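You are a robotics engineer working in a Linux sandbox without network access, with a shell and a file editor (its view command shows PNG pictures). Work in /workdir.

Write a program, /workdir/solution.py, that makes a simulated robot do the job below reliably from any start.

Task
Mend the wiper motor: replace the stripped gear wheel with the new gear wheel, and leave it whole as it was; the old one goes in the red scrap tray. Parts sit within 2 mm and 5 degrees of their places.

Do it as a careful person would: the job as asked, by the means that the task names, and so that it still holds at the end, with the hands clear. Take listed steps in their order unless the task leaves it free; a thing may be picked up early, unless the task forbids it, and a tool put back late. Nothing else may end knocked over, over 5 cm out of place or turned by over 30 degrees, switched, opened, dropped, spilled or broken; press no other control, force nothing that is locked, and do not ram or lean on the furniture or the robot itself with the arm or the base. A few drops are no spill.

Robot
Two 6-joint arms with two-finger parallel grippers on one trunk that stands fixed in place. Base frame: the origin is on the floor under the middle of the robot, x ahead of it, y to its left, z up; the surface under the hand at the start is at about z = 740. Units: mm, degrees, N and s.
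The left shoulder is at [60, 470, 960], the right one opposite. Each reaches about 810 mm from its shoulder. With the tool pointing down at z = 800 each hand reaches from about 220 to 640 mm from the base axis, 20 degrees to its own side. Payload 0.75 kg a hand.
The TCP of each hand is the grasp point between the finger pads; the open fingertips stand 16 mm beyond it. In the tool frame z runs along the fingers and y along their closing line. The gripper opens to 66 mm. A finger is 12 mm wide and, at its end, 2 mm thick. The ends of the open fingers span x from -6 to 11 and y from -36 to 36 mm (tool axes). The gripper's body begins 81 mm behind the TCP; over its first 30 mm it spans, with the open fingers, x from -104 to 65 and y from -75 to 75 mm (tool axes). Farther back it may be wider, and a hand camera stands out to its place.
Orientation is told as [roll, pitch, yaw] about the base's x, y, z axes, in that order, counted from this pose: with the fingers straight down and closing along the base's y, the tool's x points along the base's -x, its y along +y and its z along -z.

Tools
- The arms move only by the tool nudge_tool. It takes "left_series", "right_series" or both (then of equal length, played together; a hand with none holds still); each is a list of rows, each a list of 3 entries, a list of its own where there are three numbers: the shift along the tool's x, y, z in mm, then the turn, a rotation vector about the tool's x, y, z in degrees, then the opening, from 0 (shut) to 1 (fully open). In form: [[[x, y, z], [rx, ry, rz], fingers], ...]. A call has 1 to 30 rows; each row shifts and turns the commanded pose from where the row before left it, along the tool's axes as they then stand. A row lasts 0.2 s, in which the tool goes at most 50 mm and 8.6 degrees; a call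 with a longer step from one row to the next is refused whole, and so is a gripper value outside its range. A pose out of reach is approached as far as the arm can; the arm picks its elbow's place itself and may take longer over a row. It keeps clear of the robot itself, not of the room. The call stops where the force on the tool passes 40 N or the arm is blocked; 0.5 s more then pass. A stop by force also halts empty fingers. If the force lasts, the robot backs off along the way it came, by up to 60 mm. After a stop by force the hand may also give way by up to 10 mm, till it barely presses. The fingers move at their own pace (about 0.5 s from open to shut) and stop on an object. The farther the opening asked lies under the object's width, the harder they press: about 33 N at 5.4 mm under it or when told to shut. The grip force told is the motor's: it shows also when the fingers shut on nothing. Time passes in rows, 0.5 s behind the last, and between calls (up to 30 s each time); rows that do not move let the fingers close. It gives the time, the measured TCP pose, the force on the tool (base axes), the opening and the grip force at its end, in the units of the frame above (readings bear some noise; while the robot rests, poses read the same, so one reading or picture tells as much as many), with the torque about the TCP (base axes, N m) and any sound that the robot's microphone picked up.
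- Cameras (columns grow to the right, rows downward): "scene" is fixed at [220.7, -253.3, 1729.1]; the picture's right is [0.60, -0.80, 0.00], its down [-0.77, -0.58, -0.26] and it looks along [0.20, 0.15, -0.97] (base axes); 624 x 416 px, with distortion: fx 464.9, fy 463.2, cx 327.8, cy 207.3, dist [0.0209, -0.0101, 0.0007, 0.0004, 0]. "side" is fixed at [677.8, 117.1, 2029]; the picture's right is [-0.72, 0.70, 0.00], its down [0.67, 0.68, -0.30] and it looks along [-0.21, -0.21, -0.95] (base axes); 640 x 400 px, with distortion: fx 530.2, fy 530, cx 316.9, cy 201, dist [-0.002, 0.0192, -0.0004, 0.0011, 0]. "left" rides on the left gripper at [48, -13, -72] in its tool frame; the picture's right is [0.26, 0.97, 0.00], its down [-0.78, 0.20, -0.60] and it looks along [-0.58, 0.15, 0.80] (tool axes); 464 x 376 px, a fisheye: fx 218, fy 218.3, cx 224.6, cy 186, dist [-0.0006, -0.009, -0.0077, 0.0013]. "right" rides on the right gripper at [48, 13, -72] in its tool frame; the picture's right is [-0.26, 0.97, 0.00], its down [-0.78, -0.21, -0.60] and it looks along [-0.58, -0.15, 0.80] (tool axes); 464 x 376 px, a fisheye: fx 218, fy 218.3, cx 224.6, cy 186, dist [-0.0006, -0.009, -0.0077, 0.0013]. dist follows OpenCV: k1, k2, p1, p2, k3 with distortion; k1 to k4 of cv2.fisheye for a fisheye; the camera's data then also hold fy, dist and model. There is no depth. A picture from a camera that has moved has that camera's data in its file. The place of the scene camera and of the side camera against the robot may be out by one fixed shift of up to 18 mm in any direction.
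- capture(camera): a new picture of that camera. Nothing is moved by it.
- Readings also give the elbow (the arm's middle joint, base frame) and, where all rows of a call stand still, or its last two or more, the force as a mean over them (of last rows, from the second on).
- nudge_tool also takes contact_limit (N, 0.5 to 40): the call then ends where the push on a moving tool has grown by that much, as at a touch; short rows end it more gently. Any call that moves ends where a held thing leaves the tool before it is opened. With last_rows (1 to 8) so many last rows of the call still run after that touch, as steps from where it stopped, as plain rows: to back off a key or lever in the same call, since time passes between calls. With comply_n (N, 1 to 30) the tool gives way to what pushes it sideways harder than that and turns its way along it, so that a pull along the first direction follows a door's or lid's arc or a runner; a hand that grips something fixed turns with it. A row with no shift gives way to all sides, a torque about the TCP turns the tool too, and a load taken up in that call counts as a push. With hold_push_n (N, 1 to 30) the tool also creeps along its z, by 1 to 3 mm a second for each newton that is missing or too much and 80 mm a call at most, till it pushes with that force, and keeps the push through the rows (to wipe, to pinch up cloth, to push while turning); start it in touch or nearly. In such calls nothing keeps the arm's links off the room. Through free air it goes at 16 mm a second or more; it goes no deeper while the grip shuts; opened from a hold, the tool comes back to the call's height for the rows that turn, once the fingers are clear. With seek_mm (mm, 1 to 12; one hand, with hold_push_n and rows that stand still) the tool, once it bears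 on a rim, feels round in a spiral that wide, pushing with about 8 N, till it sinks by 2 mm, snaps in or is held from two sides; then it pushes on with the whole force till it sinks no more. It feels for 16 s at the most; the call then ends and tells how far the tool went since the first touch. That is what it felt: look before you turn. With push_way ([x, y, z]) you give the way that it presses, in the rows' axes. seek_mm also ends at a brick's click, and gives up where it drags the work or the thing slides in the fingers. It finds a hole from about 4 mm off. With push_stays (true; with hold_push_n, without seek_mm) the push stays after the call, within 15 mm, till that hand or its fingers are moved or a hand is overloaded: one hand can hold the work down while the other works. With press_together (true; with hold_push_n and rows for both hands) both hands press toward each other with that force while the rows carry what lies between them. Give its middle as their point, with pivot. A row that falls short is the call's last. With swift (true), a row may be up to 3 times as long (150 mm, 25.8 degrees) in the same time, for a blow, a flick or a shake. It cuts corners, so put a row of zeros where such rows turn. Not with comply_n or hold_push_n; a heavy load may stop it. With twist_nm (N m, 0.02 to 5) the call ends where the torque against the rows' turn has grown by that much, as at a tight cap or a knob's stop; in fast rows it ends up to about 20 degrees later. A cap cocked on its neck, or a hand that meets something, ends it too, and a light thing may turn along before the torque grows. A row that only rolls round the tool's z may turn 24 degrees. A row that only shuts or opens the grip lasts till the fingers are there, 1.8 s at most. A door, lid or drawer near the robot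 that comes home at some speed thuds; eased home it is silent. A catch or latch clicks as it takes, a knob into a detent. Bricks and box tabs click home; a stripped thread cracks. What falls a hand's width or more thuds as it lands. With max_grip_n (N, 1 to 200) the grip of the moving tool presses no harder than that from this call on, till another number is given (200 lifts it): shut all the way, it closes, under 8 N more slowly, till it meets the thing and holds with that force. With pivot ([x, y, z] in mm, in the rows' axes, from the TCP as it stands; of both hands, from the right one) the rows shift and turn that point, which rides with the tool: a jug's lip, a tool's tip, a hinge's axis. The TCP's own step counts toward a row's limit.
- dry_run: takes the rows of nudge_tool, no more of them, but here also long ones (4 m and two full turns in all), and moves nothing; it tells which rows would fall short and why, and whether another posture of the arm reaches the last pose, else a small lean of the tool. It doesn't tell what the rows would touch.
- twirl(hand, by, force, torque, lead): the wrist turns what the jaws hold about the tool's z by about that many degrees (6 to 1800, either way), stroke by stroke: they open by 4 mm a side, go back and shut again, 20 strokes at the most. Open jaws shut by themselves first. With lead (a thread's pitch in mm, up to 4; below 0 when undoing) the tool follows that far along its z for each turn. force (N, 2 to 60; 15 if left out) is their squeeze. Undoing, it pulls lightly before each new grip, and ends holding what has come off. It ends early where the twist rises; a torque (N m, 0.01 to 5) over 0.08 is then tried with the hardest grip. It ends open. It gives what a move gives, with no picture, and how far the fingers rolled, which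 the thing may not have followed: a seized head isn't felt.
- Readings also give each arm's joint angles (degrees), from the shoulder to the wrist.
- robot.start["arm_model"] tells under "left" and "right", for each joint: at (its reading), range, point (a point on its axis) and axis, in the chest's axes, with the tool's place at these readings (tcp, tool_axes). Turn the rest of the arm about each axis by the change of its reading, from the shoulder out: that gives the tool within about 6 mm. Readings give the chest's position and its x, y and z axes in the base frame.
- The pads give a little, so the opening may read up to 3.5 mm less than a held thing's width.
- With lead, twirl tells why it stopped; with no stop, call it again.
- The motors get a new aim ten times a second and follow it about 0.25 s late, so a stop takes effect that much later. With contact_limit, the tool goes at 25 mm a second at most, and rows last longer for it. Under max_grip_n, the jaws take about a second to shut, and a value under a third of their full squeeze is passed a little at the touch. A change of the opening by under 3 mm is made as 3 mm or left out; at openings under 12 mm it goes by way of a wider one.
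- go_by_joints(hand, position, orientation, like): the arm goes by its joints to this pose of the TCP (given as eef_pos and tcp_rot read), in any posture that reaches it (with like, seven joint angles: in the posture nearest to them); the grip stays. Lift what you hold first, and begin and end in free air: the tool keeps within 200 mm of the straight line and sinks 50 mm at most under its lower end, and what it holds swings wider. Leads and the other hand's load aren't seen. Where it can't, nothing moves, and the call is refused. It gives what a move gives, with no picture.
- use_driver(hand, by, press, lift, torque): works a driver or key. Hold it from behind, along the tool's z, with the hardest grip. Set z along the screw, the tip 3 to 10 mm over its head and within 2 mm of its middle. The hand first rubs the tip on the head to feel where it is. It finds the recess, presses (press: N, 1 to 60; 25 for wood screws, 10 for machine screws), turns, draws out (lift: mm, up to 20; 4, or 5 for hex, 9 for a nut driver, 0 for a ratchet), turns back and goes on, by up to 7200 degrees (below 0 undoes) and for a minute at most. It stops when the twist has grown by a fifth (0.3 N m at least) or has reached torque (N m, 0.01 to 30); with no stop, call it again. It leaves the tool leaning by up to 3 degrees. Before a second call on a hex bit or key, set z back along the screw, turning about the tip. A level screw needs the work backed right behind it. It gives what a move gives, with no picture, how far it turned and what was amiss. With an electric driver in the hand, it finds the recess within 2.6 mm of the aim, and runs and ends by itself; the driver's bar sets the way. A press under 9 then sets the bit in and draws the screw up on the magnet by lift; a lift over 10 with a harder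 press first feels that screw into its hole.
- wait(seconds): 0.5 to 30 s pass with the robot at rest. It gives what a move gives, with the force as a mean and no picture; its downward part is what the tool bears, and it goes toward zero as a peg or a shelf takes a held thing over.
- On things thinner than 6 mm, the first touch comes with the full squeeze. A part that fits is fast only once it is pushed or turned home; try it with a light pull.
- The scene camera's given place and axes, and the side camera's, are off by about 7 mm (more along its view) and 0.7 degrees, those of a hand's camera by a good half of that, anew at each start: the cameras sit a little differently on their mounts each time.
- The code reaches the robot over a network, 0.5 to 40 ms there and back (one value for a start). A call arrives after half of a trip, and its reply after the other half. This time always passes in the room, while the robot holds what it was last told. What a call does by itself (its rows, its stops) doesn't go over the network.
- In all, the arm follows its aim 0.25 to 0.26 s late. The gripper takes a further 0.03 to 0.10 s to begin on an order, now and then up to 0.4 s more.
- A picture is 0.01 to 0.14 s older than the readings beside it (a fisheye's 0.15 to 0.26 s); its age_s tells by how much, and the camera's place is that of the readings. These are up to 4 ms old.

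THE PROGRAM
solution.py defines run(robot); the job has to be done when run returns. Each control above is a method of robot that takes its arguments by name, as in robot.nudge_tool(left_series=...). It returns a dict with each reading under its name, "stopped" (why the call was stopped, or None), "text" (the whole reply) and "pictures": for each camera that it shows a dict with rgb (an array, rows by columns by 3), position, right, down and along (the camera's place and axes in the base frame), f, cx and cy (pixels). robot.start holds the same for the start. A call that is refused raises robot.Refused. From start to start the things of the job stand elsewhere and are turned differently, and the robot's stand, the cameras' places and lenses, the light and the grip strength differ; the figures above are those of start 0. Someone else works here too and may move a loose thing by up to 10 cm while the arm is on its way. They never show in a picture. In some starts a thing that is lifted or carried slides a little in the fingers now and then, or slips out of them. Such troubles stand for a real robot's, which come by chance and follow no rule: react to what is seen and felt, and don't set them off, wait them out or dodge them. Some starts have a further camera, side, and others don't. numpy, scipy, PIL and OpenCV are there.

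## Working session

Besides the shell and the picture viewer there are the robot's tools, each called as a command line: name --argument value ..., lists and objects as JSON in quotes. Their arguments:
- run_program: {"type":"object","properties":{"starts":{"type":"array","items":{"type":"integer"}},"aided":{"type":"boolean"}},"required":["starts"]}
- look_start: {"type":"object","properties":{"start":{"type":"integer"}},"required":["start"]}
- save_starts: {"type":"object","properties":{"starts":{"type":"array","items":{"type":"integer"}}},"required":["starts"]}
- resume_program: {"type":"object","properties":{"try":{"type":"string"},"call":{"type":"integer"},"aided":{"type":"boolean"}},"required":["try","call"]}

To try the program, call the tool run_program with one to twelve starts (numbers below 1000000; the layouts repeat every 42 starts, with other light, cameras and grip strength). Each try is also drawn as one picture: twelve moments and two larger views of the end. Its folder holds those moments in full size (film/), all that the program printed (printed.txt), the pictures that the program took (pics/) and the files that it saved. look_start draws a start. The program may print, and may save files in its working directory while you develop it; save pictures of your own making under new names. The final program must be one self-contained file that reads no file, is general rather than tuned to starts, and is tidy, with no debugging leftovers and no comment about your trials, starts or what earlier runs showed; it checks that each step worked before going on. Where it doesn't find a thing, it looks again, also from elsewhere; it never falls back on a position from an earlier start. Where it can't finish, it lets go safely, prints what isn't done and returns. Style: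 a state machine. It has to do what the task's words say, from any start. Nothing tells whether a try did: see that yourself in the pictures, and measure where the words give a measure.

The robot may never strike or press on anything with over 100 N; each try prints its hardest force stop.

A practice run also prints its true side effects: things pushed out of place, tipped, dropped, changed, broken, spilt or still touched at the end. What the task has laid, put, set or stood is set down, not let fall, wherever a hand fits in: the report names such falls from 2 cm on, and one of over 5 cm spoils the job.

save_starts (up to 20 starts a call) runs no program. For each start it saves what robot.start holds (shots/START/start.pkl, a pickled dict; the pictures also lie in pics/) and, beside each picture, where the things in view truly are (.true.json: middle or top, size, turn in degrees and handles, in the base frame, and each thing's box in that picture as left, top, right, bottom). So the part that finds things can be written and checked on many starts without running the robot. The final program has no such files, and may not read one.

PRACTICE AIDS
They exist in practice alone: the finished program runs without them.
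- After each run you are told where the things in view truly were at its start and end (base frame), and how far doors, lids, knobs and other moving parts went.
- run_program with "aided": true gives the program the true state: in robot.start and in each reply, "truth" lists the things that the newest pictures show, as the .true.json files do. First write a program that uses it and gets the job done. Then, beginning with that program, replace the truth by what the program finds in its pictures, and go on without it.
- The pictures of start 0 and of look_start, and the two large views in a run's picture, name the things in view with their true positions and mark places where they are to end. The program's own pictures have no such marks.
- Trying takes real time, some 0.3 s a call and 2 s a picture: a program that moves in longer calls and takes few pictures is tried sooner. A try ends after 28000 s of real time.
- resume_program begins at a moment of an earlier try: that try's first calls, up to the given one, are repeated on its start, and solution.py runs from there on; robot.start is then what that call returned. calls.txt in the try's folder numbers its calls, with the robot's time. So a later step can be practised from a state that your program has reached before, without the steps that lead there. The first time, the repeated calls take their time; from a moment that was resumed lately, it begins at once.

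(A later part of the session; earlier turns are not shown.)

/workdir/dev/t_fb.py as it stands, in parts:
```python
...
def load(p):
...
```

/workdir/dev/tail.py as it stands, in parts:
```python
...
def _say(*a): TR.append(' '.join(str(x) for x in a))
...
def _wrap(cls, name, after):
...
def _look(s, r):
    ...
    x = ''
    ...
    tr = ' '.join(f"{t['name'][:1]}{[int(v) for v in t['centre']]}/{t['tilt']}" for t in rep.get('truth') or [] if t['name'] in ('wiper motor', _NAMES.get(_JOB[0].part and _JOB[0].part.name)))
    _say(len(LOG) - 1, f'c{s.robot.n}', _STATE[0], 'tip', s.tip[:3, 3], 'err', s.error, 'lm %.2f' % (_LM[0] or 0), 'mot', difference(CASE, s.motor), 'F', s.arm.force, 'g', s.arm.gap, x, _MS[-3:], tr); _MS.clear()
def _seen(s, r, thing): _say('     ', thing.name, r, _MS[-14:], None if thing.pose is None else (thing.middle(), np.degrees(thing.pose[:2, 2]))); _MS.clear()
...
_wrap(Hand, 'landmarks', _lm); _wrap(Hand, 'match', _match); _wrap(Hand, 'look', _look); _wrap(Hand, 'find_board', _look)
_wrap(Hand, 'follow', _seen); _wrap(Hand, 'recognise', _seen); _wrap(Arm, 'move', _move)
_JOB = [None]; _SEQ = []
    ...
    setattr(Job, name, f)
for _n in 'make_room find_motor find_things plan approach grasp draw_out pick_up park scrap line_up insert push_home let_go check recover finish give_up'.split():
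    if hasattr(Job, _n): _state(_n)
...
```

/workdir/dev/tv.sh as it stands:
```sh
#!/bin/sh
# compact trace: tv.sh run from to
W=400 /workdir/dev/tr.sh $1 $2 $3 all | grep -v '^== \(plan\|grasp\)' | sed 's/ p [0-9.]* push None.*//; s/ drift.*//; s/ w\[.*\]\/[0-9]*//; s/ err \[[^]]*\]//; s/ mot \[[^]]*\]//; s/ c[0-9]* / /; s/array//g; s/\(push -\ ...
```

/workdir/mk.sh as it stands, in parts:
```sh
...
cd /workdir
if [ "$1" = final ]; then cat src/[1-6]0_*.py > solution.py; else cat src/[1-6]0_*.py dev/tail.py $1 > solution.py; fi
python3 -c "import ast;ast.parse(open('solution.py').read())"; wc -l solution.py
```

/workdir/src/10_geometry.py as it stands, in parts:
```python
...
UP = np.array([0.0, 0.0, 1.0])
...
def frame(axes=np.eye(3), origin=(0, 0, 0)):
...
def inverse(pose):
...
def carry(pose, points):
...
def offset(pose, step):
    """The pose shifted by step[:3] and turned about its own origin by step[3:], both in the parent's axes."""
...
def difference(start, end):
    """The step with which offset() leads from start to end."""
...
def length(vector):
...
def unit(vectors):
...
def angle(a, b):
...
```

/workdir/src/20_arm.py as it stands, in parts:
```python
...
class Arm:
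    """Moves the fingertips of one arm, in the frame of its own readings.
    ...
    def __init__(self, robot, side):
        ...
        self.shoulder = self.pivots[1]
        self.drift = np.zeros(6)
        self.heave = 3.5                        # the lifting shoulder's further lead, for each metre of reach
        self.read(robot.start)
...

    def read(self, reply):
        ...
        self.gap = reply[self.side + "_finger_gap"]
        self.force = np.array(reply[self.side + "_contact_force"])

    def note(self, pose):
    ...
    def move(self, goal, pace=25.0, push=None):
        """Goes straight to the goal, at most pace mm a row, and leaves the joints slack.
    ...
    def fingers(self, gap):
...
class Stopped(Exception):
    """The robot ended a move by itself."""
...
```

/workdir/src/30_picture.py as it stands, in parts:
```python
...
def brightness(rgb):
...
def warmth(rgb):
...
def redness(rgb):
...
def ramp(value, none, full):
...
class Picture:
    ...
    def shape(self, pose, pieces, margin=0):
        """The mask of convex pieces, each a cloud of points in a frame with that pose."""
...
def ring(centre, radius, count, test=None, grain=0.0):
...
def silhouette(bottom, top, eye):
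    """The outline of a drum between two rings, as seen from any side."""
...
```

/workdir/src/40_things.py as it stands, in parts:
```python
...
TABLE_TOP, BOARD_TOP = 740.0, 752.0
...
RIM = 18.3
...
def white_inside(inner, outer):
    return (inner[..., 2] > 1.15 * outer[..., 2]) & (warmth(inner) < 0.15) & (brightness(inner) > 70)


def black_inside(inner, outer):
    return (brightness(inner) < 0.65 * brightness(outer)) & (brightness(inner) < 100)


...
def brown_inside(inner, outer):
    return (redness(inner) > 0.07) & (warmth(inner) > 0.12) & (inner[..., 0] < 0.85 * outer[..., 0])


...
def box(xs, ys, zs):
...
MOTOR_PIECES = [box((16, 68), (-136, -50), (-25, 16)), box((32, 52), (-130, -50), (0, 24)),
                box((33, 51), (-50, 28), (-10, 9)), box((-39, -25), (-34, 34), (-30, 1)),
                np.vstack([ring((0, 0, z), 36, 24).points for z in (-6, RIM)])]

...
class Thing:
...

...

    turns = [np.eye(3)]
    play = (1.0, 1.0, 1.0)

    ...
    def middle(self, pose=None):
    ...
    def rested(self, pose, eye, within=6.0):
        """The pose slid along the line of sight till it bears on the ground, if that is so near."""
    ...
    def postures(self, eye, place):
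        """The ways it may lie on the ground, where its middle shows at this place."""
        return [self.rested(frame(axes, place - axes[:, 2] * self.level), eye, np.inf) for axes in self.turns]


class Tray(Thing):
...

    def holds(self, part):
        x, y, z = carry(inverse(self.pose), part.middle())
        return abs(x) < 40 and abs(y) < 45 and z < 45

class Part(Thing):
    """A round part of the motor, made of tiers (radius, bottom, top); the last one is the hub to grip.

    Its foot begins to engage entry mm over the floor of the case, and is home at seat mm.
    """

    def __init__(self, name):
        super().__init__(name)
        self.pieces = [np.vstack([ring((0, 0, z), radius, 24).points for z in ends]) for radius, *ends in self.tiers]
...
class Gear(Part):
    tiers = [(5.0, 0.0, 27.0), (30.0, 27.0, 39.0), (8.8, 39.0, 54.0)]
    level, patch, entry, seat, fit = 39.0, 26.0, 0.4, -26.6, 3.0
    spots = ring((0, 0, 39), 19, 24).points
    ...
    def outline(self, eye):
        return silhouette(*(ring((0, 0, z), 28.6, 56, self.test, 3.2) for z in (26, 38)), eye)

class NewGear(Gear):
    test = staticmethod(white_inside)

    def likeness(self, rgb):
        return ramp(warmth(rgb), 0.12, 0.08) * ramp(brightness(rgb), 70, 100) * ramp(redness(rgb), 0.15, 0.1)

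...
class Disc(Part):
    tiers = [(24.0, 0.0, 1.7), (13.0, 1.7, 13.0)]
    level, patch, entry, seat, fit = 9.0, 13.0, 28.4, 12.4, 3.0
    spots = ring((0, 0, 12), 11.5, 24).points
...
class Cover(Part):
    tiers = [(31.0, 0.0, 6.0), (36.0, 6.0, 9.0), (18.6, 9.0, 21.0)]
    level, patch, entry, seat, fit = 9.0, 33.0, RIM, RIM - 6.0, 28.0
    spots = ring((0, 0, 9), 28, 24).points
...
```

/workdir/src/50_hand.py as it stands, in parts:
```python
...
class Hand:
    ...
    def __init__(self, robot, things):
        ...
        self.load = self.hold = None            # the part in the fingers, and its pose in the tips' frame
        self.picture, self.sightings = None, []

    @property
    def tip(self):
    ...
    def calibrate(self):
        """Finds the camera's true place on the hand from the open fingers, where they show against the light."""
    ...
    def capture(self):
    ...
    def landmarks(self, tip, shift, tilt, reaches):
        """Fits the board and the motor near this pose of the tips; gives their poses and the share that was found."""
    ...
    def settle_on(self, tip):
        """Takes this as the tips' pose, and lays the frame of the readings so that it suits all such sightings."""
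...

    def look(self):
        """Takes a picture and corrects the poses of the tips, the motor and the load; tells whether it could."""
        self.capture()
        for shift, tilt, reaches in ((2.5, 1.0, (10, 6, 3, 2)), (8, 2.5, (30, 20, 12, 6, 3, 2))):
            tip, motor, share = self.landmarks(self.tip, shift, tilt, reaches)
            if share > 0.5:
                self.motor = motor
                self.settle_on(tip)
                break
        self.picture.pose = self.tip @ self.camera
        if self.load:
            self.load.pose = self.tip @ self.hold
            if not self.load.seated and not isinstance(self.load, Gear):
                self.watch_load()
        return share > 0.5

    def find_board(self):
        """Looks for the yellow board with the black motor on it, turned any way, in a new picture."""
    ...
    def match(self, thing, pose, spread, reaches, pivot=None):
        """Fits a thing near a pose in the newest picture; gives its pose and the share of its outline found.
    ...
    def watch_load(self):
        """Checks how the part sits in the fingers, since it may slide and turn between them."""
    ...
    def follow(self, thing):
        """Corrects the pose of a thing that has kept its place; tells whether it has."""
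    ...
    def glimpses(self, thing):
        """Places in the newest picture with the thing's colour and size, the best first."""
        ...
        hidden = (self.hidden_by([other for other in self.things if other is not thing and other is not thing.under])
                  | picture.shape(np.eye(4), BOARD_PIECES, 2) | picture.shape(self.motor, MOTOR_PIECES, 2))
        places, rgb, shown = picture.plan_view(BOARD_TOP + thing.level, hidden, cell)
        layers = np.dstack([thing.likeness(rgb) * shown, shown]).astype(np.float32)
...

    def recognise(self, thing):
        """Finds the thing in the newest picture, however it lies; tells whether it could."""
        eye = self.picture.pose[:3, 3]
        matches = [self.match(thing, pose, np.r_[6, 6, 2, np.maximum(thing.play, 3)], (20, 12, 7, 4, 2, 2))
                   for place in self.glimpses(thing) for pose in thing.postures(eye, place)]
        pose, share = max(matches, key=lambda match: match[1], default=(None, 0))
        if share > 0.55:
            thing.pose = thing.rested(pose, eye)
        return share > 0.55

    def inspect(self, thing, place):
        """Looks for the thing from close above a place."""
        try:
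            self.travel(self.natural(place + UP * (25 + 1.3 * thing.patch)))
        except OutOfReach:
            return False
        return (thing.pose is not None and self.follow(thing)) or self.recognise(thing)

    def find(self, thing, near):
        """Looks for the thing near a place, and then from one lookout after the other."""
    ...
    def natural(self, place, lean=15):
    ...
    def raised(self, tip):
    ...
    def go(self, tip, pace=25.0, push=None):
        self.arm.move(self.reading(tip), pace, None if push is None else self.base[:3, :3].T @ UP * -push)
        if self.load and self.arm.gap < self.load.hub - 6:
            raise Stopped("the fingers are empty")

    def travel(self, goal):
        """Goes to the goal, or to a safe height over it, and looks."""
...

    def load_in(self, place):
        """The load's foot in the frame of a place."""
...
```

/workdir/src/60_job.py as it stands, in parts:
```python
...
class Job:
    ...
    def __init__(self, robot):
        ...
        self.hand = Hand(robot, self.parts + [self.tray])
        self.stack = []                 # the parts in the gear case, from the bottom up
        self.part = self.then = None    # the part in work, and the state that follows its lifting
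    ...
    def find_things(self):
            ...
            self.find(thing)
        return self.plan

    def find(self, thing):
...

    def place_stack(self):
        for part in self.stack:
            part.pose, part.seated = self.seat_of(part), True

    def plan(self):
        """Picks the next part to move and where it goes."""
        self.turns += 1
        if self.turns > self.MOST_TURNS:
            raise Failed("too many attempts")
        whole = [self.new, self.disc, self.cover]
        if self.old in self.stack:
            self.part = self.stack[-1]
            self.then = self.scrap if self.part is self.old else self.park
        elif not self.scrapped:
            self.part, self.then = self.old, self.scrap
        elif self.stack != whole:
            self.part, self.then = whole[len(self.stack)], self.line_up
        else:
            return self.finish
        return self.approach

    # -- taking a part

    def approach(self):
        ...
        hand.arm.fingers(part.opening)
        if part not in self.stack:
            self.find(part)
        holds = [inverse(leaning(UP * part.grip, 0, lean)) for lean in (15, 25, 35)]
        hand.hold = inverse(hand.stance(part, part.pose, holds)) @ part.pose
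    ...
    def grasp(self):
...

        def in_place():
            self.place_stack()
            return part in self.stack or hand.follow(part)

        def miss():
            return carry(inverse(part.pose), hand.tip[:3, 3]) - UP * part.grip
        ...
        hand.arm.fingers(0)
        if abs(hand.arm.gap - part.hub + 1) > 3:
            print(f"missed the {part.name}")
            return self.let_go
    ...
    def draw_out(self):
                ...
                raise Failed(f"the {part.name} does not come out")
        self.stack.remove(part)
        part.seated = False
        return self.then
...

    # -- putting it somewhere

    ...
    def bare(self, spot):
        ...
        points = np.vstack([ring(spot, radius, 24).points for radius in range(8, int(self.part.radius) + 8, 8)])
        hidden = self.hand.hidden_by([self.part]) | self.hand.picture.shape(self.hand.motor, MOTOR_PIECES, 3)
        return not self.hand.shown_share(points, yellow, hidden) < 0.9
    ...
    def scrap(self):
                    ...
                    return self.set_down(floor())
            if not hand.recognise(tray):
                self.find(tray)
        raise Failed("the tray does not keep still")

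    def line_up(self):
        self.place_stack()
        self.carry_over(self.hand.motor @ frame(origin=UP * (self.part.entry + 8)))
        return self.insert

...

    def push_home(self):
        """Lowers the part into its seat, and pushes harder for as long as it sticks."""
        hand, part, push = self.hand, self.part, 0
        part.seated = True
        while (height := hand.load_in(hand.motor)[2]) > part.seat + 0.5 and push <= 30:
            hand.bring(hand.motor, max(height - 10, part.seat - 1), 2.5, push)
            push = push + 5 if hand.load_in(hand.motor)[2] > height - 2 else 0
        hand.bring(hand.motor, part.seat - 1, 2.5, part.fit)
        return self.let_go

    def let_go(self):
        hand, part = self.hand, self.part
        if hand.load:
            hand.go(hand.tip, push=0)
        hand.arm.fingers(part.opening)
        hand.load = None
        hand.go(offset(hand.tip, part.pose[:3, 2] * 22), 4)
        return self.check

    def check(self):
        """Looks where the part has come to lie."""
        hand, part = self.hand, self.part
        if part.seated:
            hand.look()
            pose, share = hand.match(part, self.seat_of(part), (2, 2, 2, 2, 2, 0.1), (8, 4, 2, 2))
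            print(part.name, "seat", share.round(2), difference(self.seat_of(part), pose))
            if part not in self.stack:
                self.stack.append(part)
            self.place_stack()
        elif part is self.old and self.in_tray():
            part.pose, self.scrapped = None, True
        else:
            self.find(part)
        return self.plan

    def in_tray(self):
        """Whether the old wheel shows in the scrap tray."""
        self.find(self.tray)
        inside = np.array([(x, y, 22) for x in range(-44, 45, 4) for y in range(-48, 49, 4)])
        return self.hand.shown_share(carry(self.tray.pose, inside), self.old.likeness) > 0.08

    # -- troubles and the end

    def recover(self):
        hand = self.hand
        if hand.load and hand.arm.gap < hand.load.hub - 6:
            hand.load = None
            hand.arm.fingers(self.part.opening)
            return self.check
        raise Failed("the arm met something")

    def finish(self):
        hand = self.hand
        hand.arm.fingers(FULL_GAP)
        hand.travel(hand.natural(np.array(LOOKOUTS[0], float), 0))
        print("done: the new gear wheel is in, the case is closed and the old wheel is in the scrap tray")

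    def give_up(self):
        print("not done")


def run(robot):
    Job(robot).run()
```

```bash
cd /workdir && python3 - <<'EOF'
def sub(path, old, new):
    s=open(path).read(); assert s.count(old)==1,(path,old,s.count(old)); open(path,'w').write(s.replace(old,new))
def between(path,a,b,new):
    s=open(path).read(); i=s.index(a); j=s.index(b,i) if b else len(s); open(path,'w').write(s[:i]+new+s[j:])
# --- arm
p='src/20_arm.py'
sub(p,"        self.drift = np.zeros(6)\n        self.heave","        self.drift, self.sounds = np.zeros(6), \"\"\n        self.heave")
sub(p,"        self.force = np.array(reply[self.side + \"_contact_force\"])\n","        self.sounds += reply[\"text\"].partition(\"heard:\")[2]\n")
# --- things
p='src/40_things.py'
sub(p,"(warmth(inner) < 0.15) & (brightness(inner) > 70)\n","(warmth(inner) < 0.15) & (brightness(inner) > 70)\n\n\ndef pale_inside(inner, outer):\n    return (inner[..., 2] > 1.1 * outer[..., 2]) & (warmth(inner) < 0.15) & (brightness(inner) > 45)\n")
sub(p,"    return (redness(inner) > 0.07) & (warmth(inner) > 0.12) & (inner[..., 0] < 0.85 * outer[..., 0])","    return (redness(inner) > 0.07) & (redness(inner) < 0.3) & (warmth(inner) > 0.12)")
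between(p,"\n    def holds(self, part):","\n\nclass Part","")
sub(p,"        return silhouette(*(ring((0, 0, z), 28.6, 56, self.test, 3.2) for z in (26, 38)), eye)","        return [ring((0, 0, 39), 28.8, 58, self.test, 3.0)] * int(eye[2] > 60)")
sub(p,"    test = staticmethod(white_inside)","    test = staticmethod(pale_inside)")
sub(p,"ramp(warmth(rgb), 0.12, 0.08) * ramp(brightness(rgb), 70, 100)","ramp(warmth(rgb), 0.13, 0.09) * ramp(brightness(rgb), 45, 65)")
sub(p,'''        """The ways it may lie on the ground, where its middle shows at this place."""
        return [self.rested(frame(axes, place - axes[:, 2] * self.level), eye, np.inf) for axes in self.turns]
''','''        """The ways it may lie on the ground or on the motor, where its middle shows at this place."""
        poses = [self.rested(frame(axes, place - axes[:, 2] * self.level), eye, np.inf) for axes in self.turns]
        return poses + [offset(poses[0], (eye - place) * lift / (eye - place)[2]) for lift in self.lifts]
''')
sub(p,"    turns = [np.eye(3)]\n","    turns, lifts = [np.eye(3)], ()\n")
sub(p,'''is home at seat mm.
    """
''','''is home at seat mm.
    """

    lifts, snaps = (25, 50), False
''')
sub(p,"level, patch, entry, seat, fit = 39.0, 26.0, 0.4, -26.6, 3.0","level, patch, entry, seat = 39.0, 26.0, 0.4, -26.6")
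sub(p,"level, patch, entry, seat, fit = 9.0, 13.0, 28.4, 12.4, 3.0","level, patch, entry, seat = 9.0, 13.0, 28.4, 12.4")
sub(p,"level, patch, entry, seat, fit = 9.0, 33.0, RIM, RIM - 6.0, 28.0","level, patch, entry, seat, snaps = 9.0, 33.0, RIM, RIM - 6.0, True")
# --- hand
p='src/50_hand.py'
sub(p,"        self.picture, self.sightings = None, []\n","        self.picture, self.sightings = None, []\n        self.oriented = False                   # whether the board showed in the newest picture\n")
between(p,"    def look(self):","    def find_board",'''    def look(self):
        """Takes a picture and corrects the poses of the tips, the motor and the load."""
        self.capture()
        for shift, tilt, reaches in ((2.5, 1.0, (10, 6, 3, 2)), (8, 2.5, (30, 20, 12, 6, 3, 2))):
            tip, motor, share = self.landmarks(self.tip, shift, tilt, reaches)
            self.oriented = share > 0.5
            if self.oriented:
                self.motor = motor
                self.settle_on(tip)
                break
        self.picture.pose = self.tip @ self.camera
        if self.load:
            self.load.pose = self.tip @ self.hold
            if not self.load.seated:
                self.watch_load()

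''')
sub(p,"picture.shape(self.motor, MOTOR_PIECES, 2))\n        places","picture.shape(self.motor, MOTOR_PIECES, 2))\n        places")
between(p,"    def recognise(self","    def inspect",'''    def recognise(self, thing):
        """Finds the thing in the newest picture, however it lies, and makes sure of it from a step aside."""
        eye = self.picture.pose[:3, 3]
        matches = [self.match(thing, pose, np.r_[6, 6, 4, np.maximum(thing.play, 3)], (20, 12, 7, 4, 2, 2))
                   for place in self.glimpses(thing) for pose in thing.postures(eye, place)]
        poses = [pose for pose, share in matches if share > 0.55]
        if poses:
            self.travel(self.natural(self.tip[:3, 3] + 28 * unit(self.tip[:3, 1] * [1, 1, 0])))
            matches = [self.match(thing, pose, (2, 2, 2) + thing.play, (5, 3, 2)) for pose in poses]
        pose, share = max(matches, key=lambda match: match[1], default=(None, 0))
        if share > 0.55:
            thing.pose = thing.rested(pose, self.picture.pose[:3, 3])
        return share > 0.55

''')
sub(p,'''            self.travel(self.natural(place + UP * (25 + 1.3 * thing.patch)))
        except OutOfReach:
            return False
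        return (thing.pose is not None and self.follow(thing)) or self.recognise(thing)
''','''            self.travel(self.natural(place + UP * (25 + 1.3 * thing.patch)))
            return (thing.pose is not None and self.follow(thing)) or self.recognise(thing)
        except OutOfReach:
            return False
''')
sub(p,'''        if self.load and self.arm.gap < self.load.hub - 6:
            raise Stopped("the fingers are empty")
''','''        if self.load and not self.grips(self.load):
            raise Stopped(f"the {self.load.name} has left the fingers")

    def grips(self, part):
        return abs(self.arm.gap - part.hub + 1) < 3
''')
p='src/40_things.py'
sub(p,"box((-39, -25), (-34, 34), (-30, 1)),\n                np.vstack([ring((0, 0, z), 36, 24).points for z in (-6, RIM)])]","box((-39, -25), (-34, 34), (-30, 1))]\nCASE_PIECES = [np.vstack([ring((0, 0, z), 36, 24).points for z in (-6, RIM)])]")
# --- job
p='src/60_job.py'
between(p,"        self.stack = []  ","    def find(self",'''        self.stack = [self.old, self.disc, self.cover]      # the parts in or on the gear case, from the bottom up
        self.whole = [self.new, self.disc, self.cover]
        for part in self.stack:
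            part.seated = True
        self.part = self.then = None    # the part in work, and the state that follows its lifting
        self.scrapped, self.turns, self.failures = False, 0, 0

    def run(self):
        state = self.make_room
        while state:
            try:
                state = state()
            except Stopped as stop:
                print("stopped:", stop)
                state = self.recover
            except (Failed, OutOfReach, self.robot.Refused) as trouble:
                print(f"cannot go on ({type(trouble).__name__}): {trouble}")
                state = self.give_up
        self.report()

    def take_turn(self):
        self.turns += 1
        if self.turns > self.MOST_TURNS:
            self.turns -= 3
            raise Failed("too many attempts")

    # -- getting ready

    def make_room(self):
        left = Arm(self.robot, "left")
        left.move(frame(left.pose[:3, :3], (250, 330, 1030)))
        return self.find_motor

    def find_motor(self):
        hand = self.hand
        self.take_turn()
        hand.rise()
        for place in ((320, -170, 950), (270, -20, 960), (400, -330, 960), (250, -330, 1000)):
            hand.go(hand.natural(carry(hand.base, place), 0))
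            if (hand.camera is not None or hand.calibrate()) and hand.find_board():
                break
        else:
            raise Failed("the work board is not in sight")
        self.place_stack()
        for place in ((-110, -200, 950), (-70, -90, 920)):
            hand.travel(hand.natural(np.array(place, float), 0))
        return self.then if hand.load else self.find_things

    def find_things(self):
        for thing in (self.new, self.tray):
            if thing.pose is None:
                self.find(thing)
        return self.plan

''')
between(p,"    def place_stack(self):","    # -- taking a part",'''    def place_stack(self):
        for part in self.stack:
            if part.seated:
                part.pose = self.seat_of(part)

    def plan(self):
        """Picks the next part to move and where it goes."""
        self.take_turn()
        if self.stack != self.whole[:len(self.stack)]:
            self.part = self.stack[-1]
            self.then = self.scrap if self.part is self.old else self.park
        elif self.stack and not self.stack[-1].seated:
            self.part, self.then = self.stack[-1], self.line_up
        elif not self.scrapped:
            self.part, self.then = self.old, self.scrap
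        elif self.stack != self.whole:
            self.part, self.then = self.whole[len(self.stack)], self.line_up
        else:
            return self.withdraw
        return self.approach

''')
sub(p,"        if part not in self.stack:\n            self.find(part)\n        holds","        if not part.seated:\n            self.find(part)\n        holds")
between(p,"        def in_place():","        def miss():",'''        def in_place():
            self.place_stack()
            return hand.oriented if part.seated else hand.follow(part)

''')
sub(p,"                return self.plan\n            if miss()","                return self.find_motor if part.seated else self.plan\n            if miss()")
sub(p,"        if abs(hand.arm.gap - part.hub + 1) > 3:\n","        if not hand.grips(part):\n")
between(p,"        self.stack.remove(part)\n","    # -- putting it",'''        return self.lifted()

    def pick_up(self):
        self.hand.go(offset(self.hand.tip, UP * 15), 3)
        return self.lifted()

    def lifted(self):
        self.stack = [part for part in self.stack if part is not self.part]
        self.part.seated = False
        self.hand.look()
        return self.then

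''')
sub(p,"self.hand.picture.shape(self.hand.motor, MOTOR_PIECES, 3)","self.hand.picture.shape(self.hand.motor, MOTOR_PIECES + CASE_PIECES, 3)")
sub(p,"            if not hand.recognise(tray):\n                self.find(tray)\n","            self.find(tray)\n")
sub(p,"(self.part.entry + 8)))\n        return self.insert","(self.part.entry + 8)))\n        return self.insert if self.hand.oriented else self.find_motor")
between(p,"    def push_home(self):","    def in_tray",'''    def push_home(self):
        """Lowers the part into its seat, and pushes harder for as long as it sticks or has not snapped in."""
        hand, part, push = self.hand, self.part, 0
        part.seated, hand.arm.sounds = True, ""
        while push <= 40:
            height = hand.load_in(hand.motor)[2]
            if "snap" in hand.arm.sounds if part.snaps else height < part.seat + 0.7:
                break
            hand.bring(hand.motor, max(height - 10, part.seat - 1.5), 2.5, push)
            push += 5 * (hand.load_in(hand.motor)[2] > height - 2)
        return self.let_go

    def let_go(self):
        hand, part = self.hand, self.part
        if hand.load:
            hand.go(hand.tip, push=0)
        hand.arm.fingers(part.opening)
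        hand.load = None
        hand.go(offset(hand.tip, part.pose[:3, 2] * 22), 4)
        return self.withdraw if self.failures else self.check

    def check(self):
        """Looks where the part has come to lie."""
        hand, part = self.hand, self.part
        self.stack = [other for other in self.stack if other is not part]
        if part.seated:
            hand.look()
            part.seated = self.sits_home(part)
        if part is self.old and not part.seated and self.in_tray():
            part.pose, self.scrapped = None, True
            return self.plan
        if not part.seated:
            self.find(part)
        x, y, z = carry(inverse(hand.motor), part.middle())
        if part.seated or (np.hypot(x, y) < 25 + part.radius and z > 0 and (part.pose[2, 3] > BOARD_TOP + 2)):
            self.stack.append(part)
        self.place_stack()
        return self.plan

    def sits_home(self, part):
        seat = self.seat_of(part)
        pose, share = self.hand.match(part, seat, (2, 2, 2, 2, 2, 0.1), (8, 4, 2, 2))
        x, y, z = part.middle(pose) - part.middle(seat)
        play = 0.7 if part.snaps and "snap" not in self.hand.arm.sounds else 1.6
        return share > 0.5 and np.hypot(x, y) < 1.6 and z < play and angle(pose[:3, 2], seat[:3, 2]) < 3

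''')
between(p,"    # -- troubles and the end","def run(robot)",'''    # -- troubles and the end

    def recover(self):
        """After a move was cut short: finds out whether the part is still in the fingers, and goes on from there."""
        hand, part = self.hand, self.part
        self.take_turn()
        if not hand.load:
            hand.rise()
            return self.withdraw if self.failures else self.find_motor
        hand.arm.fingers(0)
        if hand.grips(part):
            return self.let_go if part.seated else self.pick_up
        part.pose, hand.load = hand.tip @ hand.hold, None
        return self.let_go

    def give_up(self):
        """Puts down what is in the fingers: on a free spot, or failing that, wherever the hand is."""
        self.failures += 1
        if self.failures > 3:
            return None
        if not self.hand.load:
            return self.withdraw
        self.then = self.park if self.failures == 1 else self.lower
        return self.let_go if self.part.seated else self.then

    def lower(self):
        hand, height = self.hand, np.inf
        while hand.tip[2, 3] < height - 2:
            height = hand.tip[2, 3]
            hand.go(offset(hand.tip, UP * -6), 2, 0)
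        return self.let_go

    def withdraw(self):
        self.hand.rise()
        self.hand.go(offset(self.hand.tip, UP * max(0.0, 920 - self.hand.tip[2, 3])))

    def report(self):
        undone = [f"the {part.name} is not in its place" for index, part in enumerate(self.whole)
                  if self.stack[:index + 1] != self.whole[:index + 1] or not part.seated]
        undone += ["the stripped gear wheel is not in the scrap tray"] * (not self.scrapped)
        print("not done: " + "; ".join(undone) if undone else "done: the motor is mended and the old wheel is scrapped")


''')
p='src/50_hand.py'
between(p,"    def travel(self","    def load_in",'''    def rise(self):
        goal = self.raised(self.tip)
        if goal[2, 3] > self.tip[2, 3] + 3:
            self.go(goal, 12)

    def travel(self, goal):
        """Goes to the goal, or to a safe height over it, and looks."""
        start, goal = self.raised(self.tip), self.raised(goal)
        way = difference(start, goal)
        if length(way[:2]) + length(way[3:]) > 8:
            self.rise()
        if length(way[3:]) > 100:
            self.go(self.raised(self.natural((start[:3, 3] + goal[:3, 3]) / 2)))
        self.go(goal)
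        self.look()

''')
p='dev/tail.py'
sub(p,"'F', s.arm.force,","'F', np.array(s.arm.reply['right_contact_force']),")
sub(p,"let_go check recover finish give_up'","let_go check recover withdraw give_up lower'")
sub(p,"_wrap(Hand, 'follow', _seen);","""def _home(s, r, part):
    seat = s.seat_of(part); pose, share = s.hand.match(part, seat, (2, 2, 2, 2, 2, 0.1), (8, 4, 2, 2)); _say('   HOME', part.name, r, round(share, 2), part.middle(pose) - part.middle(seat), round(angle(pose[:3, 2], seat[:3, 2]), 1), s.hand.arm.sounds[-30:].replace('\\n', ' '))
_wrap(Job, 'sits_home', _home)
_wrap(Hand, 'follow', _seen);""")
EOF
./mk.sh; grep -n "heard" runs/014_start0/calls.txt | head -3 | cut -c1-200; cat dev/tr.sh
```

```text
1384 solution.py
#!/bin/sh
# tr.sh run from to [all]
f=$(ls -d /workdir/runs/$1*)/trace.txt
if [ -n "$4" ]; then cat $f; else grep -v '^        miss' $f; fi | sed 's/  */ /g; s/\[ /[/g; s/ \]/]/g; s/\. / /g; s/\.\]/]/g' | awk -v a=$2 -v b=$3 '/^[0-9]+ c/{n=$1} n>=a && n<=b' | cut -c1-${W:-330}
```

run_program --starts '[1,2,6,7,9,18]' --aided true

```text
start 1: the program ran to its end; ended at 331 s after 269 calls; force stops 0; side effects: none; picture: runs/015_start1/film.png
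truly, at the start (base frame, mm): new gear wheel middle [336.0, -230.0, 779.0], turned 155.0 degrees; gear case cover middle [377.0, 9.0, 805.0], turned -90.0 degrees; scrap top [457.0, -215.0, 756.0], turned -90.0 degrees; wiper motor middle [392.0, -37.0, 778.0], turned -90.0 degrees; yellow work board middle [402.0, -10.0, 761.0], turned -90.0 degrees; red scrap tray middle [457.0, -215.0, 767.0], turned -90.0 degrees; wiper motor leaflet middle [723.0, 11.0, 873.0], turned -97.0 degrees
truly, at the end (base frame, mm): new gear wheel middle [377.0, 10.0, 783.0], turned 156.0 degrees; gear case cover middle [376.0, 10.0, 805.0], turned -91.0 degrees; stripped gear wheel middle [456.0, -216.0, 783.0], turned -123.0 degrees; scrap top [457.0, -215.0, 756.0], turned -90.0 degrees; wiper motor middle [391.0, -36.0, 778.0], turned -90.0 degrees; yellow work board middle [402.0, -10.0, 761.0], turned -90.0 degrees; red scrap tray middle [457.0, -215.0, 767.0], turned -90.0 degrees; wiper motor leaflet middle [723.0, 11.0, 873.0], turned -97.0 degrees
done: the motor is mended and the old wheel is scrapped
appr:cov park:cov appr:con park:con appr:str scra:str appr:new inse:new appr:con inse:con appr:cov inse:cov with:cov looks 119

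start 2: the program ran to its end; ended at 338 s after 272 calls; force stops 0; side effects: none; picture: runs/015_start2/film.png
truly, at the start (base frame, mm): new gear wheel middle [330.0, -309.0, 779.0], turned -136.0 degrees; gear case cover middle [427.0, -41.0, 805.0], turned -90.0 degrees; scrap top [507.0, -265.0, 756.0], turned -90.0 degrees; wiper motor middle [442.0, -87.0, 778.0], turned -90.0 degrees; yellow work board middle [452.0, -60.0, 761.0], turned -90.0 degrees; red scrap tray middle [507.0, -265.0, 767.0], turned -90.0 degrees
truly, at the end (base frame, mm): new gear wheel middle [426.0, -42.0, 783.0], turned -130.0 degrees; gear case cover middle [426.0, -42.0, 805.0], turned -82.0 degrees; stripped gear wheel middle [505.0, -267.0, 783.0], turned -90.0 degrees; scrap top [506.0, -266.0, 756.0], turned -90.0 degrees; wiper motor middle [441.0, -88.0, 778.0], turned -91.0 degrees; yellow work board middle [451.0, -62.0, 761.0], turned -90.0 degrees; red scrap tray middle [506.0, -266.0, 767.0], turned -90.0 degrees; wiper motor leaflet middle [813.0, -63.0, 873.0], turned -80.0 degrees
done: the motor is mended and the old wheel is scrapped
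appr:cov park:cov appr:con park:con appr:str scra:str appr:new inse:new appr:con inse:con appr:cov inse:cov with:cov looks 121

start 6: the program ran to its end; ended at 352 s after 292 calls; force stops 0; side effects: none; picture: runs/015_start6/film.png
truly, at the start (base frame, mm): new gear wheel middle [323.0, -218.0, 779.0], turned -143.0 degrees; gear case cover middle [427.0, -41.0, 805.0], turned -90.0 degrees; scrap top [507.0, -265.0, 756.0], turned -90.0 degrees; wiper motor middle [442.0, -87.0, 778.0], turned -90.0 degrees; yellow work board middle [452.0, -60.0, 761.0], turned -90.0 degrees; red scrap tray middle [507.0, -265.0, 767.0], turned -90.0 degrees
truly, at the end (base frame, mm): new gear wheel middle [428.0, -40.0, 783.0], turned -144.0 degrees; gear case cover middle [428.0, -40.0, 805.0], turned -90.0 degrees; stripped gear wheel middle [507.0, -264.0, 783.0], turned -119.0 degrees; scrap top [507.0, -265.0, 756.0], turned -90.0 degrees; wiper motor middle [442.0, -87.0, 778.0], turned -91.0 degrees; yellow work board middle [452.0, -60.0, 761.0], turned -90.0 degrees; red scrap tray middle [507.0, -265.0, 767.0], turned -90.0 degrees; wiper motor leaflet middle [807.0, -82.0, 873.0], turned -81.0 degrees
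stopped: stopped in row 7 (right hand): the held thing left the tool; the commanded pose is now the measured one
done: the motor is mended and the old wheel is scrapped
appr:cov park:cov appr:con park:con appr:str scra:str appr:new inse:new appr:con reco:con appr:con inse:con appr:cov inse:cov with:cov looks 129

start 7: the program ran to its end; ended at 667 s after 441 calls; force stops 0; side effects: none; picture: runs/015_start7/film.png
truly, at the start (base frame, mm): new gear wheel middle [323.0, -96.0, 779.0], turned 176.0 degrees; gear case cover middle [427.0, -41.0, 805.0], turned -90.0 degrees; scrap top [507.0, -265.0, 756.0], turned -90.0 degrees; wiper motor middle [442.0, -87.0, 778.0], turned -90.0 degrees; yellow work board middle [452.0, -60.0, 761.0], turned -90.0 degrees; red scrap tray middle [507.0, -265.0, 767.0], turned -90.0 degrees
truly, at the end (base frame, mm): new gear wheel middle [371.0, -187.0, 778.0], turned -128.0 degrees; contact disc middle [352.0, -106.0, 758.0], turned -79.0 degrees; gear case cover middle [383.0, 67.0, 762.0], turned -89.0 degrees; stripped gear wheel middle [506.0, -265.0, 783.0], turned -89.0 degrees; scrap top [507.0, -265.0, 756.0], turned -90.0 degrees; wiper motor middle [441.0, -87.0, 778.0], turned -90.0 degrees; yellow work board middle [452.0, -60.0, 761.0], turned -90.0 degrees; red scrap tray middle [507.0, -265.0, 767.0], turned -90.0 degrees; wiper motor leaflet middle [767.0, -69.0, 873.0], turned -93.0 degrees
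cannot go on (OutOfReach): [221. 126. 740.]
not done: the new gear wheel is not in its place; the contact disc is not in its place; the cover is not in its place
appr:cov park:cov appr:con park:con appr:str scra:str appr:new appr:new appr:new appr:new appr:new appr:new appr:new appr:new appr:new appr:new appr:new appr:new appr:new appr:new appr:new give:new with:new looks 196

start 9: the program ran to its end; ended at 698 s after 508 calls; force stops 0; side effects: none; picture: runs/015_start9/film.png
truly, at the start (base frame, mm): new gear wheel middle [300.0, -306.0, 761.0], turned 58.0 degrees; gear case cover middle [377.0, 9.0, 805.0], turned -90.0 degrees; scrap top [457.0, -215.0, 756.0], turned -90.0 degrees; wiper motor middle [392.0, -37.0, 778.0], turned -90.0 degrees; yellow work board middle [402.0, -10.0, 761.0], turned -90.0 degrees; red scrap tray middle [457.0, -215.0, 767.0], turned -90.0 degrees; wiper motor leaflet middle [746.0, 47.0, 873.0], turned -91.0 degrees
truly, at the end (base frame, mm): new gear wheel middle [300.0, -306.0, 761.0], turned 58.0 degrees; contact disc middle [324.0, 98.0, 758.0], turned -70.0 degrees; gear case cover middle [302.0, -75.0, 762.0], turned -91.0 degrees; stripped gear wheel middle [457.0, -214.0, 783.0], turned -123.0 degrees; scrap top [457.0, -215.0, 756.0], turned -90.0 degrees; wiper motor middle [391.0, -37.0, 778.0], turned -90.0 degrees; yellow work board middle [402.0, -10.0, 761.0], turned -90.0 degrees; red scrap tray middle [457.0, -215.0, 767.0], turned -90.0 degrees; wiper motor leaflet middle [746.0, 47.0, 873.0], turned -91.0 degrees
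cannot go on (Failed): too many attempts
not done: the new gear wheel is not in its place; the contact disc is not in its place; the cover is not in its place
appr:cov park:cov appr:con park:con appr:str scra:str appr:new appr:new appr:new appr:new appr:new appr:new appr:new appr:new appr:new appr:new appr:new appr:new appr:new appr:new appr:new appr:new appr:new appr:new appr:new appr:new give:new with:new looks 226

start 18: the program ran to its end; ended at 58 s after 35 calls; force stops 0; side effects: none; picture: runs/015_start18/film.png
truly, at the start (base frame, mm): new gear wheel middle [332.0, -53.0, 779.0], turned -122.0 degrees; gear case cover middle [427.0, 9.0, 805.0], turned -90.0 degrees; scrap top [353.0, -280.0, 756.0], turned -16.0 degrees; red scrap tray middle [353.0, -280.0, 767.0], turned -16.0 degrees; wiper motor middle [442.0, -37.0, 778.0], turned -90.0 degrees; yellow work board middle [452.0, -10.0, 761.0], turned -90.0 degrees
truly, at the end (base frame, mm): new gear wheel middle [332.0, -53.0, 779.0], turned -122.0 degrees; gear case cover middle [427.0, 9.0, 805.0], turned -90.0 degrees; scrap top [353.0, -280.0, 756.0], turned -16.0 degrees; wiper motor middle [442.0, -37.0, 778.0], turned -90.0 degrees; yellow work board middle [452.0, -10.0, 761.0], turned -90.0 degrees; wiper motor leaflet middle [776.0, -23.0, 873.0], turned -93.0 degrees; red scrap tray middle [353.0, -280.0, 767.0], turned -16.0 degrees
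cannot go on (Failed): the scrap tray is not to be found
not done: the new gear wheel is not in its place; the contact disc is not in its place; the cover is not in its place; the stripped gear wheel is not in the scrap tray
give: with: looks 16
```

```bash
cd /workdir && grep -h HOME runs/015_start[126]/trace.txt | cut -c1-110; n=$(grep -n '== approach new' runs/015_start7/trace.txt | head -1 | cut -d: -f1); W=200 dev/tv.sh 015_start7 48 66
```

```text
   HOME new gear wheel True 0.98 [ 0.3  0.2 -0.2] 0.2 
   HOME contact disc True 0.77 [-0.1 -0.1  0.2] 0.3 
   HOME cover True 0.96 [-0.4 -0.   0.3] 0.5  snap
   HOME new gear wheel True 1.0 [ 0.3 -0.1 -0.4] 0.1 
   HOME contact disc True 0.81 [-0.3 -0.6  0.1] 0.2 
   HOME cover True 0.96 [-0.5  0.   0.3] 0.8  snap
   HOME new gear wheel True 0.94 [ 0.4  0.2 -0.2] 0.3 
   HOME contact disc True 0.7 [0.1 0.4 0.1] 0.4 
   HOME cover True 0.96 [-0.2 -0.1  0.1] 0.6  snap
48 park tip [-82 -66.9 766.2] lm 0.50 F [-2.4 -1.6 0.9] g 25.4 con foot [-81.2 -66.8 -22.3] ax [0.3 2.3] hold [-0.3 0 0.3] [-16.3 -0.1] [('con', 0.72)] c[346, -108, 766]/1
49 park tip [-76.3 -64.7 759.8] lm 0.51 F [1.2 0.8 1.4] g 25.4 con foot [-75.6 -65 -28.6] ax [-0.8 0.3] hold [0.1 -0 0] [-16.5 0] [('con', 0.76)] c[351, -105, 759]/1 miss [3.8 2.3 3.4 0.5 -0.4 -0.1] p
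== let_go contact disc t 150.6
== check contact disc t 156.3 miss [0.9 -0.6 -1.1 0 0.2 -0.1]
50 check tip [-76.7 -64.8 825.7] lm 0.73 F [-1 -2.4 -0.5] g 44.3 [] c[352, -106, 758]/0 miss [0.6 -0.5 0.4 0.1 -0.1 -0.2]
 contact disc True [('con', 0.92)] (([-75.2, -64.5, 761]), ([-0., -0]))
== approach stripped gear wheel t 160.6
51 approach tip [-1 -1.2 826.6] lm 0.87 F [-1.7 -2 -0.7] g 35.4 [] s[426, -41, 783]/1 miss [-0.1 -0.7 0 0.1 0.2 0.2]
52 grasp tip [1.1 1.3 807.2] lm 0.84 F [-2.8 -3.2 -0.2] g 35.4 [] s[426, -41, 783]/1 miss [1.6 1 2.3 0.2 -0.2 -0.4]
53 grasp tip [1.3 0.3 800.6] lm 0.87 F [-0.3 -2.4 -0.2] g 35.4 [] s[426, -41, 783]/1 miss [1.4 0.9 1 0.1 -0.3 0.1]
54 grasp tip [-0.1 0 800.5] lm 0.87 F [-0.9 -1.1 0.9] g 35.4 [] s[426, -41, 783]/1 miss [0.1 0.5 0.3 0.1 0.1 -0.1]
55 grasp tip [-0.3 0.3 800.4] lm 0.87 F [-2 -1.5 1.3] g 16.7 [] s[426, -41, 783]/1
== draw_out stripped gear wheel t 172.2
56 draw_out tip [-0.7 -0.2 805.5] lm 0.87 F [1.3 0.7 -0.7] g 16.7 str foot [-0.6 -0.6 -21.5] ax [0.2 0.2] hold [0.3 -0.2 0.1] [-14.9 -0.1] [] s[426, -41, 788]/2 miss [-0.4 -0.4 -5.2 -0.2 0.1 -0] p 2.5
57 draw_out tip [-0.9 -0.8 809.9] lm 0.85 F [-0.3 0.6 -0.9] g 16.7 str foot [-1.1 -1.1 -17] ax [0.4 0.1] hold [0.3 -0.2 0.1] [-14.9 -0.1] [] s[426, -42, 793]/2 miss [-0.5 -1.2 -5.4 -0.3 0.3 0.1] p 2.5
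58 draw_out tip [-0.7 -0.6 813.6] lm 0.88 F [-0.7 -0.1 -0.7] g 16.7 str foot [-0.9 -1.1 -13.4] ax [0.3 0.4] hold [0.3 -0.2 0.1] [-14.9 -0.1] [] s[426, -42, 796]/2 miss [-0.9 -0.7 -6.7 -0.4 0.4 0.1] p 
59 draw_out tip [-1 -0.7 817.5] lm 0.89 F [0 -0.7 -0.5] g 16.7 str foot [-1.3 -1.2 -9.4] ax [0.4 0.4] hold [0.3 -0.2 0.1] [-14.9 -0.1] [] s[426, -42, 800]/2 miss [-1.3 -0.7 -5.6 -0.3 0.4 0.1] p 2.5 pu
60 draw_out tip [-0.8 -0.9 821.6] lm 0.90 F [-1.1 -2.2 -0.9] g 16.7 str foot [-1.1 -1.2 -5.3] ax [0.4 0.2] hold [0.3 -0.2 0.1] [-14.9 -0.1] [] s[426, -42, 804]/2 miss [-0.7 -0.9 -5.9 -0.3 0.4 0.1] p 2
61 draw_out tip [-1.1 -0.5 826.1] lm 0.90 F [-3.2 -4 -1.3] g 16.7 str foot [-1.3 -0.9 -0.8] ax [0.4 0.3] hold [0.3 -0.2 0.1] [-14.9 -0.1] [] s[426, -42, 809]/2 miss [-0.5 -1.7 -4.8 -0.6 0.2 0] p 2.5 p
62 draw_out tip [-1.1 -1.2 829.6] lm 0.91 F [1.5 1 -0.1] g 16.7 str foot [-1.4 -1.8 2.6] ax [0.4 0.5] hold [0.3 -0.2 0.1] [-14.9 -0.1] [] s[427, -42, 812]/2 miss [-0.8 -0.6 -4 -0.3 0.2 0] p 2.5 push -
63 draw_out tip [-0.7 -0.8 829.6] lm 0.90 F [1.5 1 -0.1] g 16.7 str foot [0.9 1.2 2.6] ax [-1.9 -2.4] hold [0.2 -0 0.4] [-11.3 -0] [('str', 0.88)] s[427, -42, 812]/2
== scrap stripped gear wheel t 190.2
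64 scrap tip [82.5 -223.8 871] lm 0.73 F [0.1 0.7 -1.3] g 16.7 str foot [82.8 -223.1 46.1] ax [-1.3 -0.4] hold [0.1 -0.1 0.7] [-10.9 0] [('str', 0.93)] s[509, -266, 853]/0 miss [0.5 0.8 -0.1 0.5 0.2 -
 scrap tray True [('scr', 0.88)] (([79.6, -224.8, 767]), ([0., -0]))
65 scrap tip [80.6 -223.7 833.5] lm 0.66 F [-0.8 -0.9 -0.8] g 16.7 str foot [80.8 -223.7 8.6] ax [-0.8 -0.1] hold [0.2 -0 0.7] [-10.4 0] [('str', 1.0)] s[506, -265, 815]/1 miss [0.4 1.8 1 0.3 0.1 0.2]
 scrap tray True [('scr', 0.85)] (([80 , -224.8, 767]), ([0., -0]))
66 scrap tip [80.5 -224.5 807.9] lm 0.52 F [-3.3 -0.7 -0.5] g 16.7 str foot [80.7 -225.6 -17.2] ax [-0.2 1.2] hold [0.1 -0.1 1] [-11.4 0.1] [('str', 0.95)] s[506, -266, 790]/2 miss [-0.3 0.5 1.2 0 -0.
```

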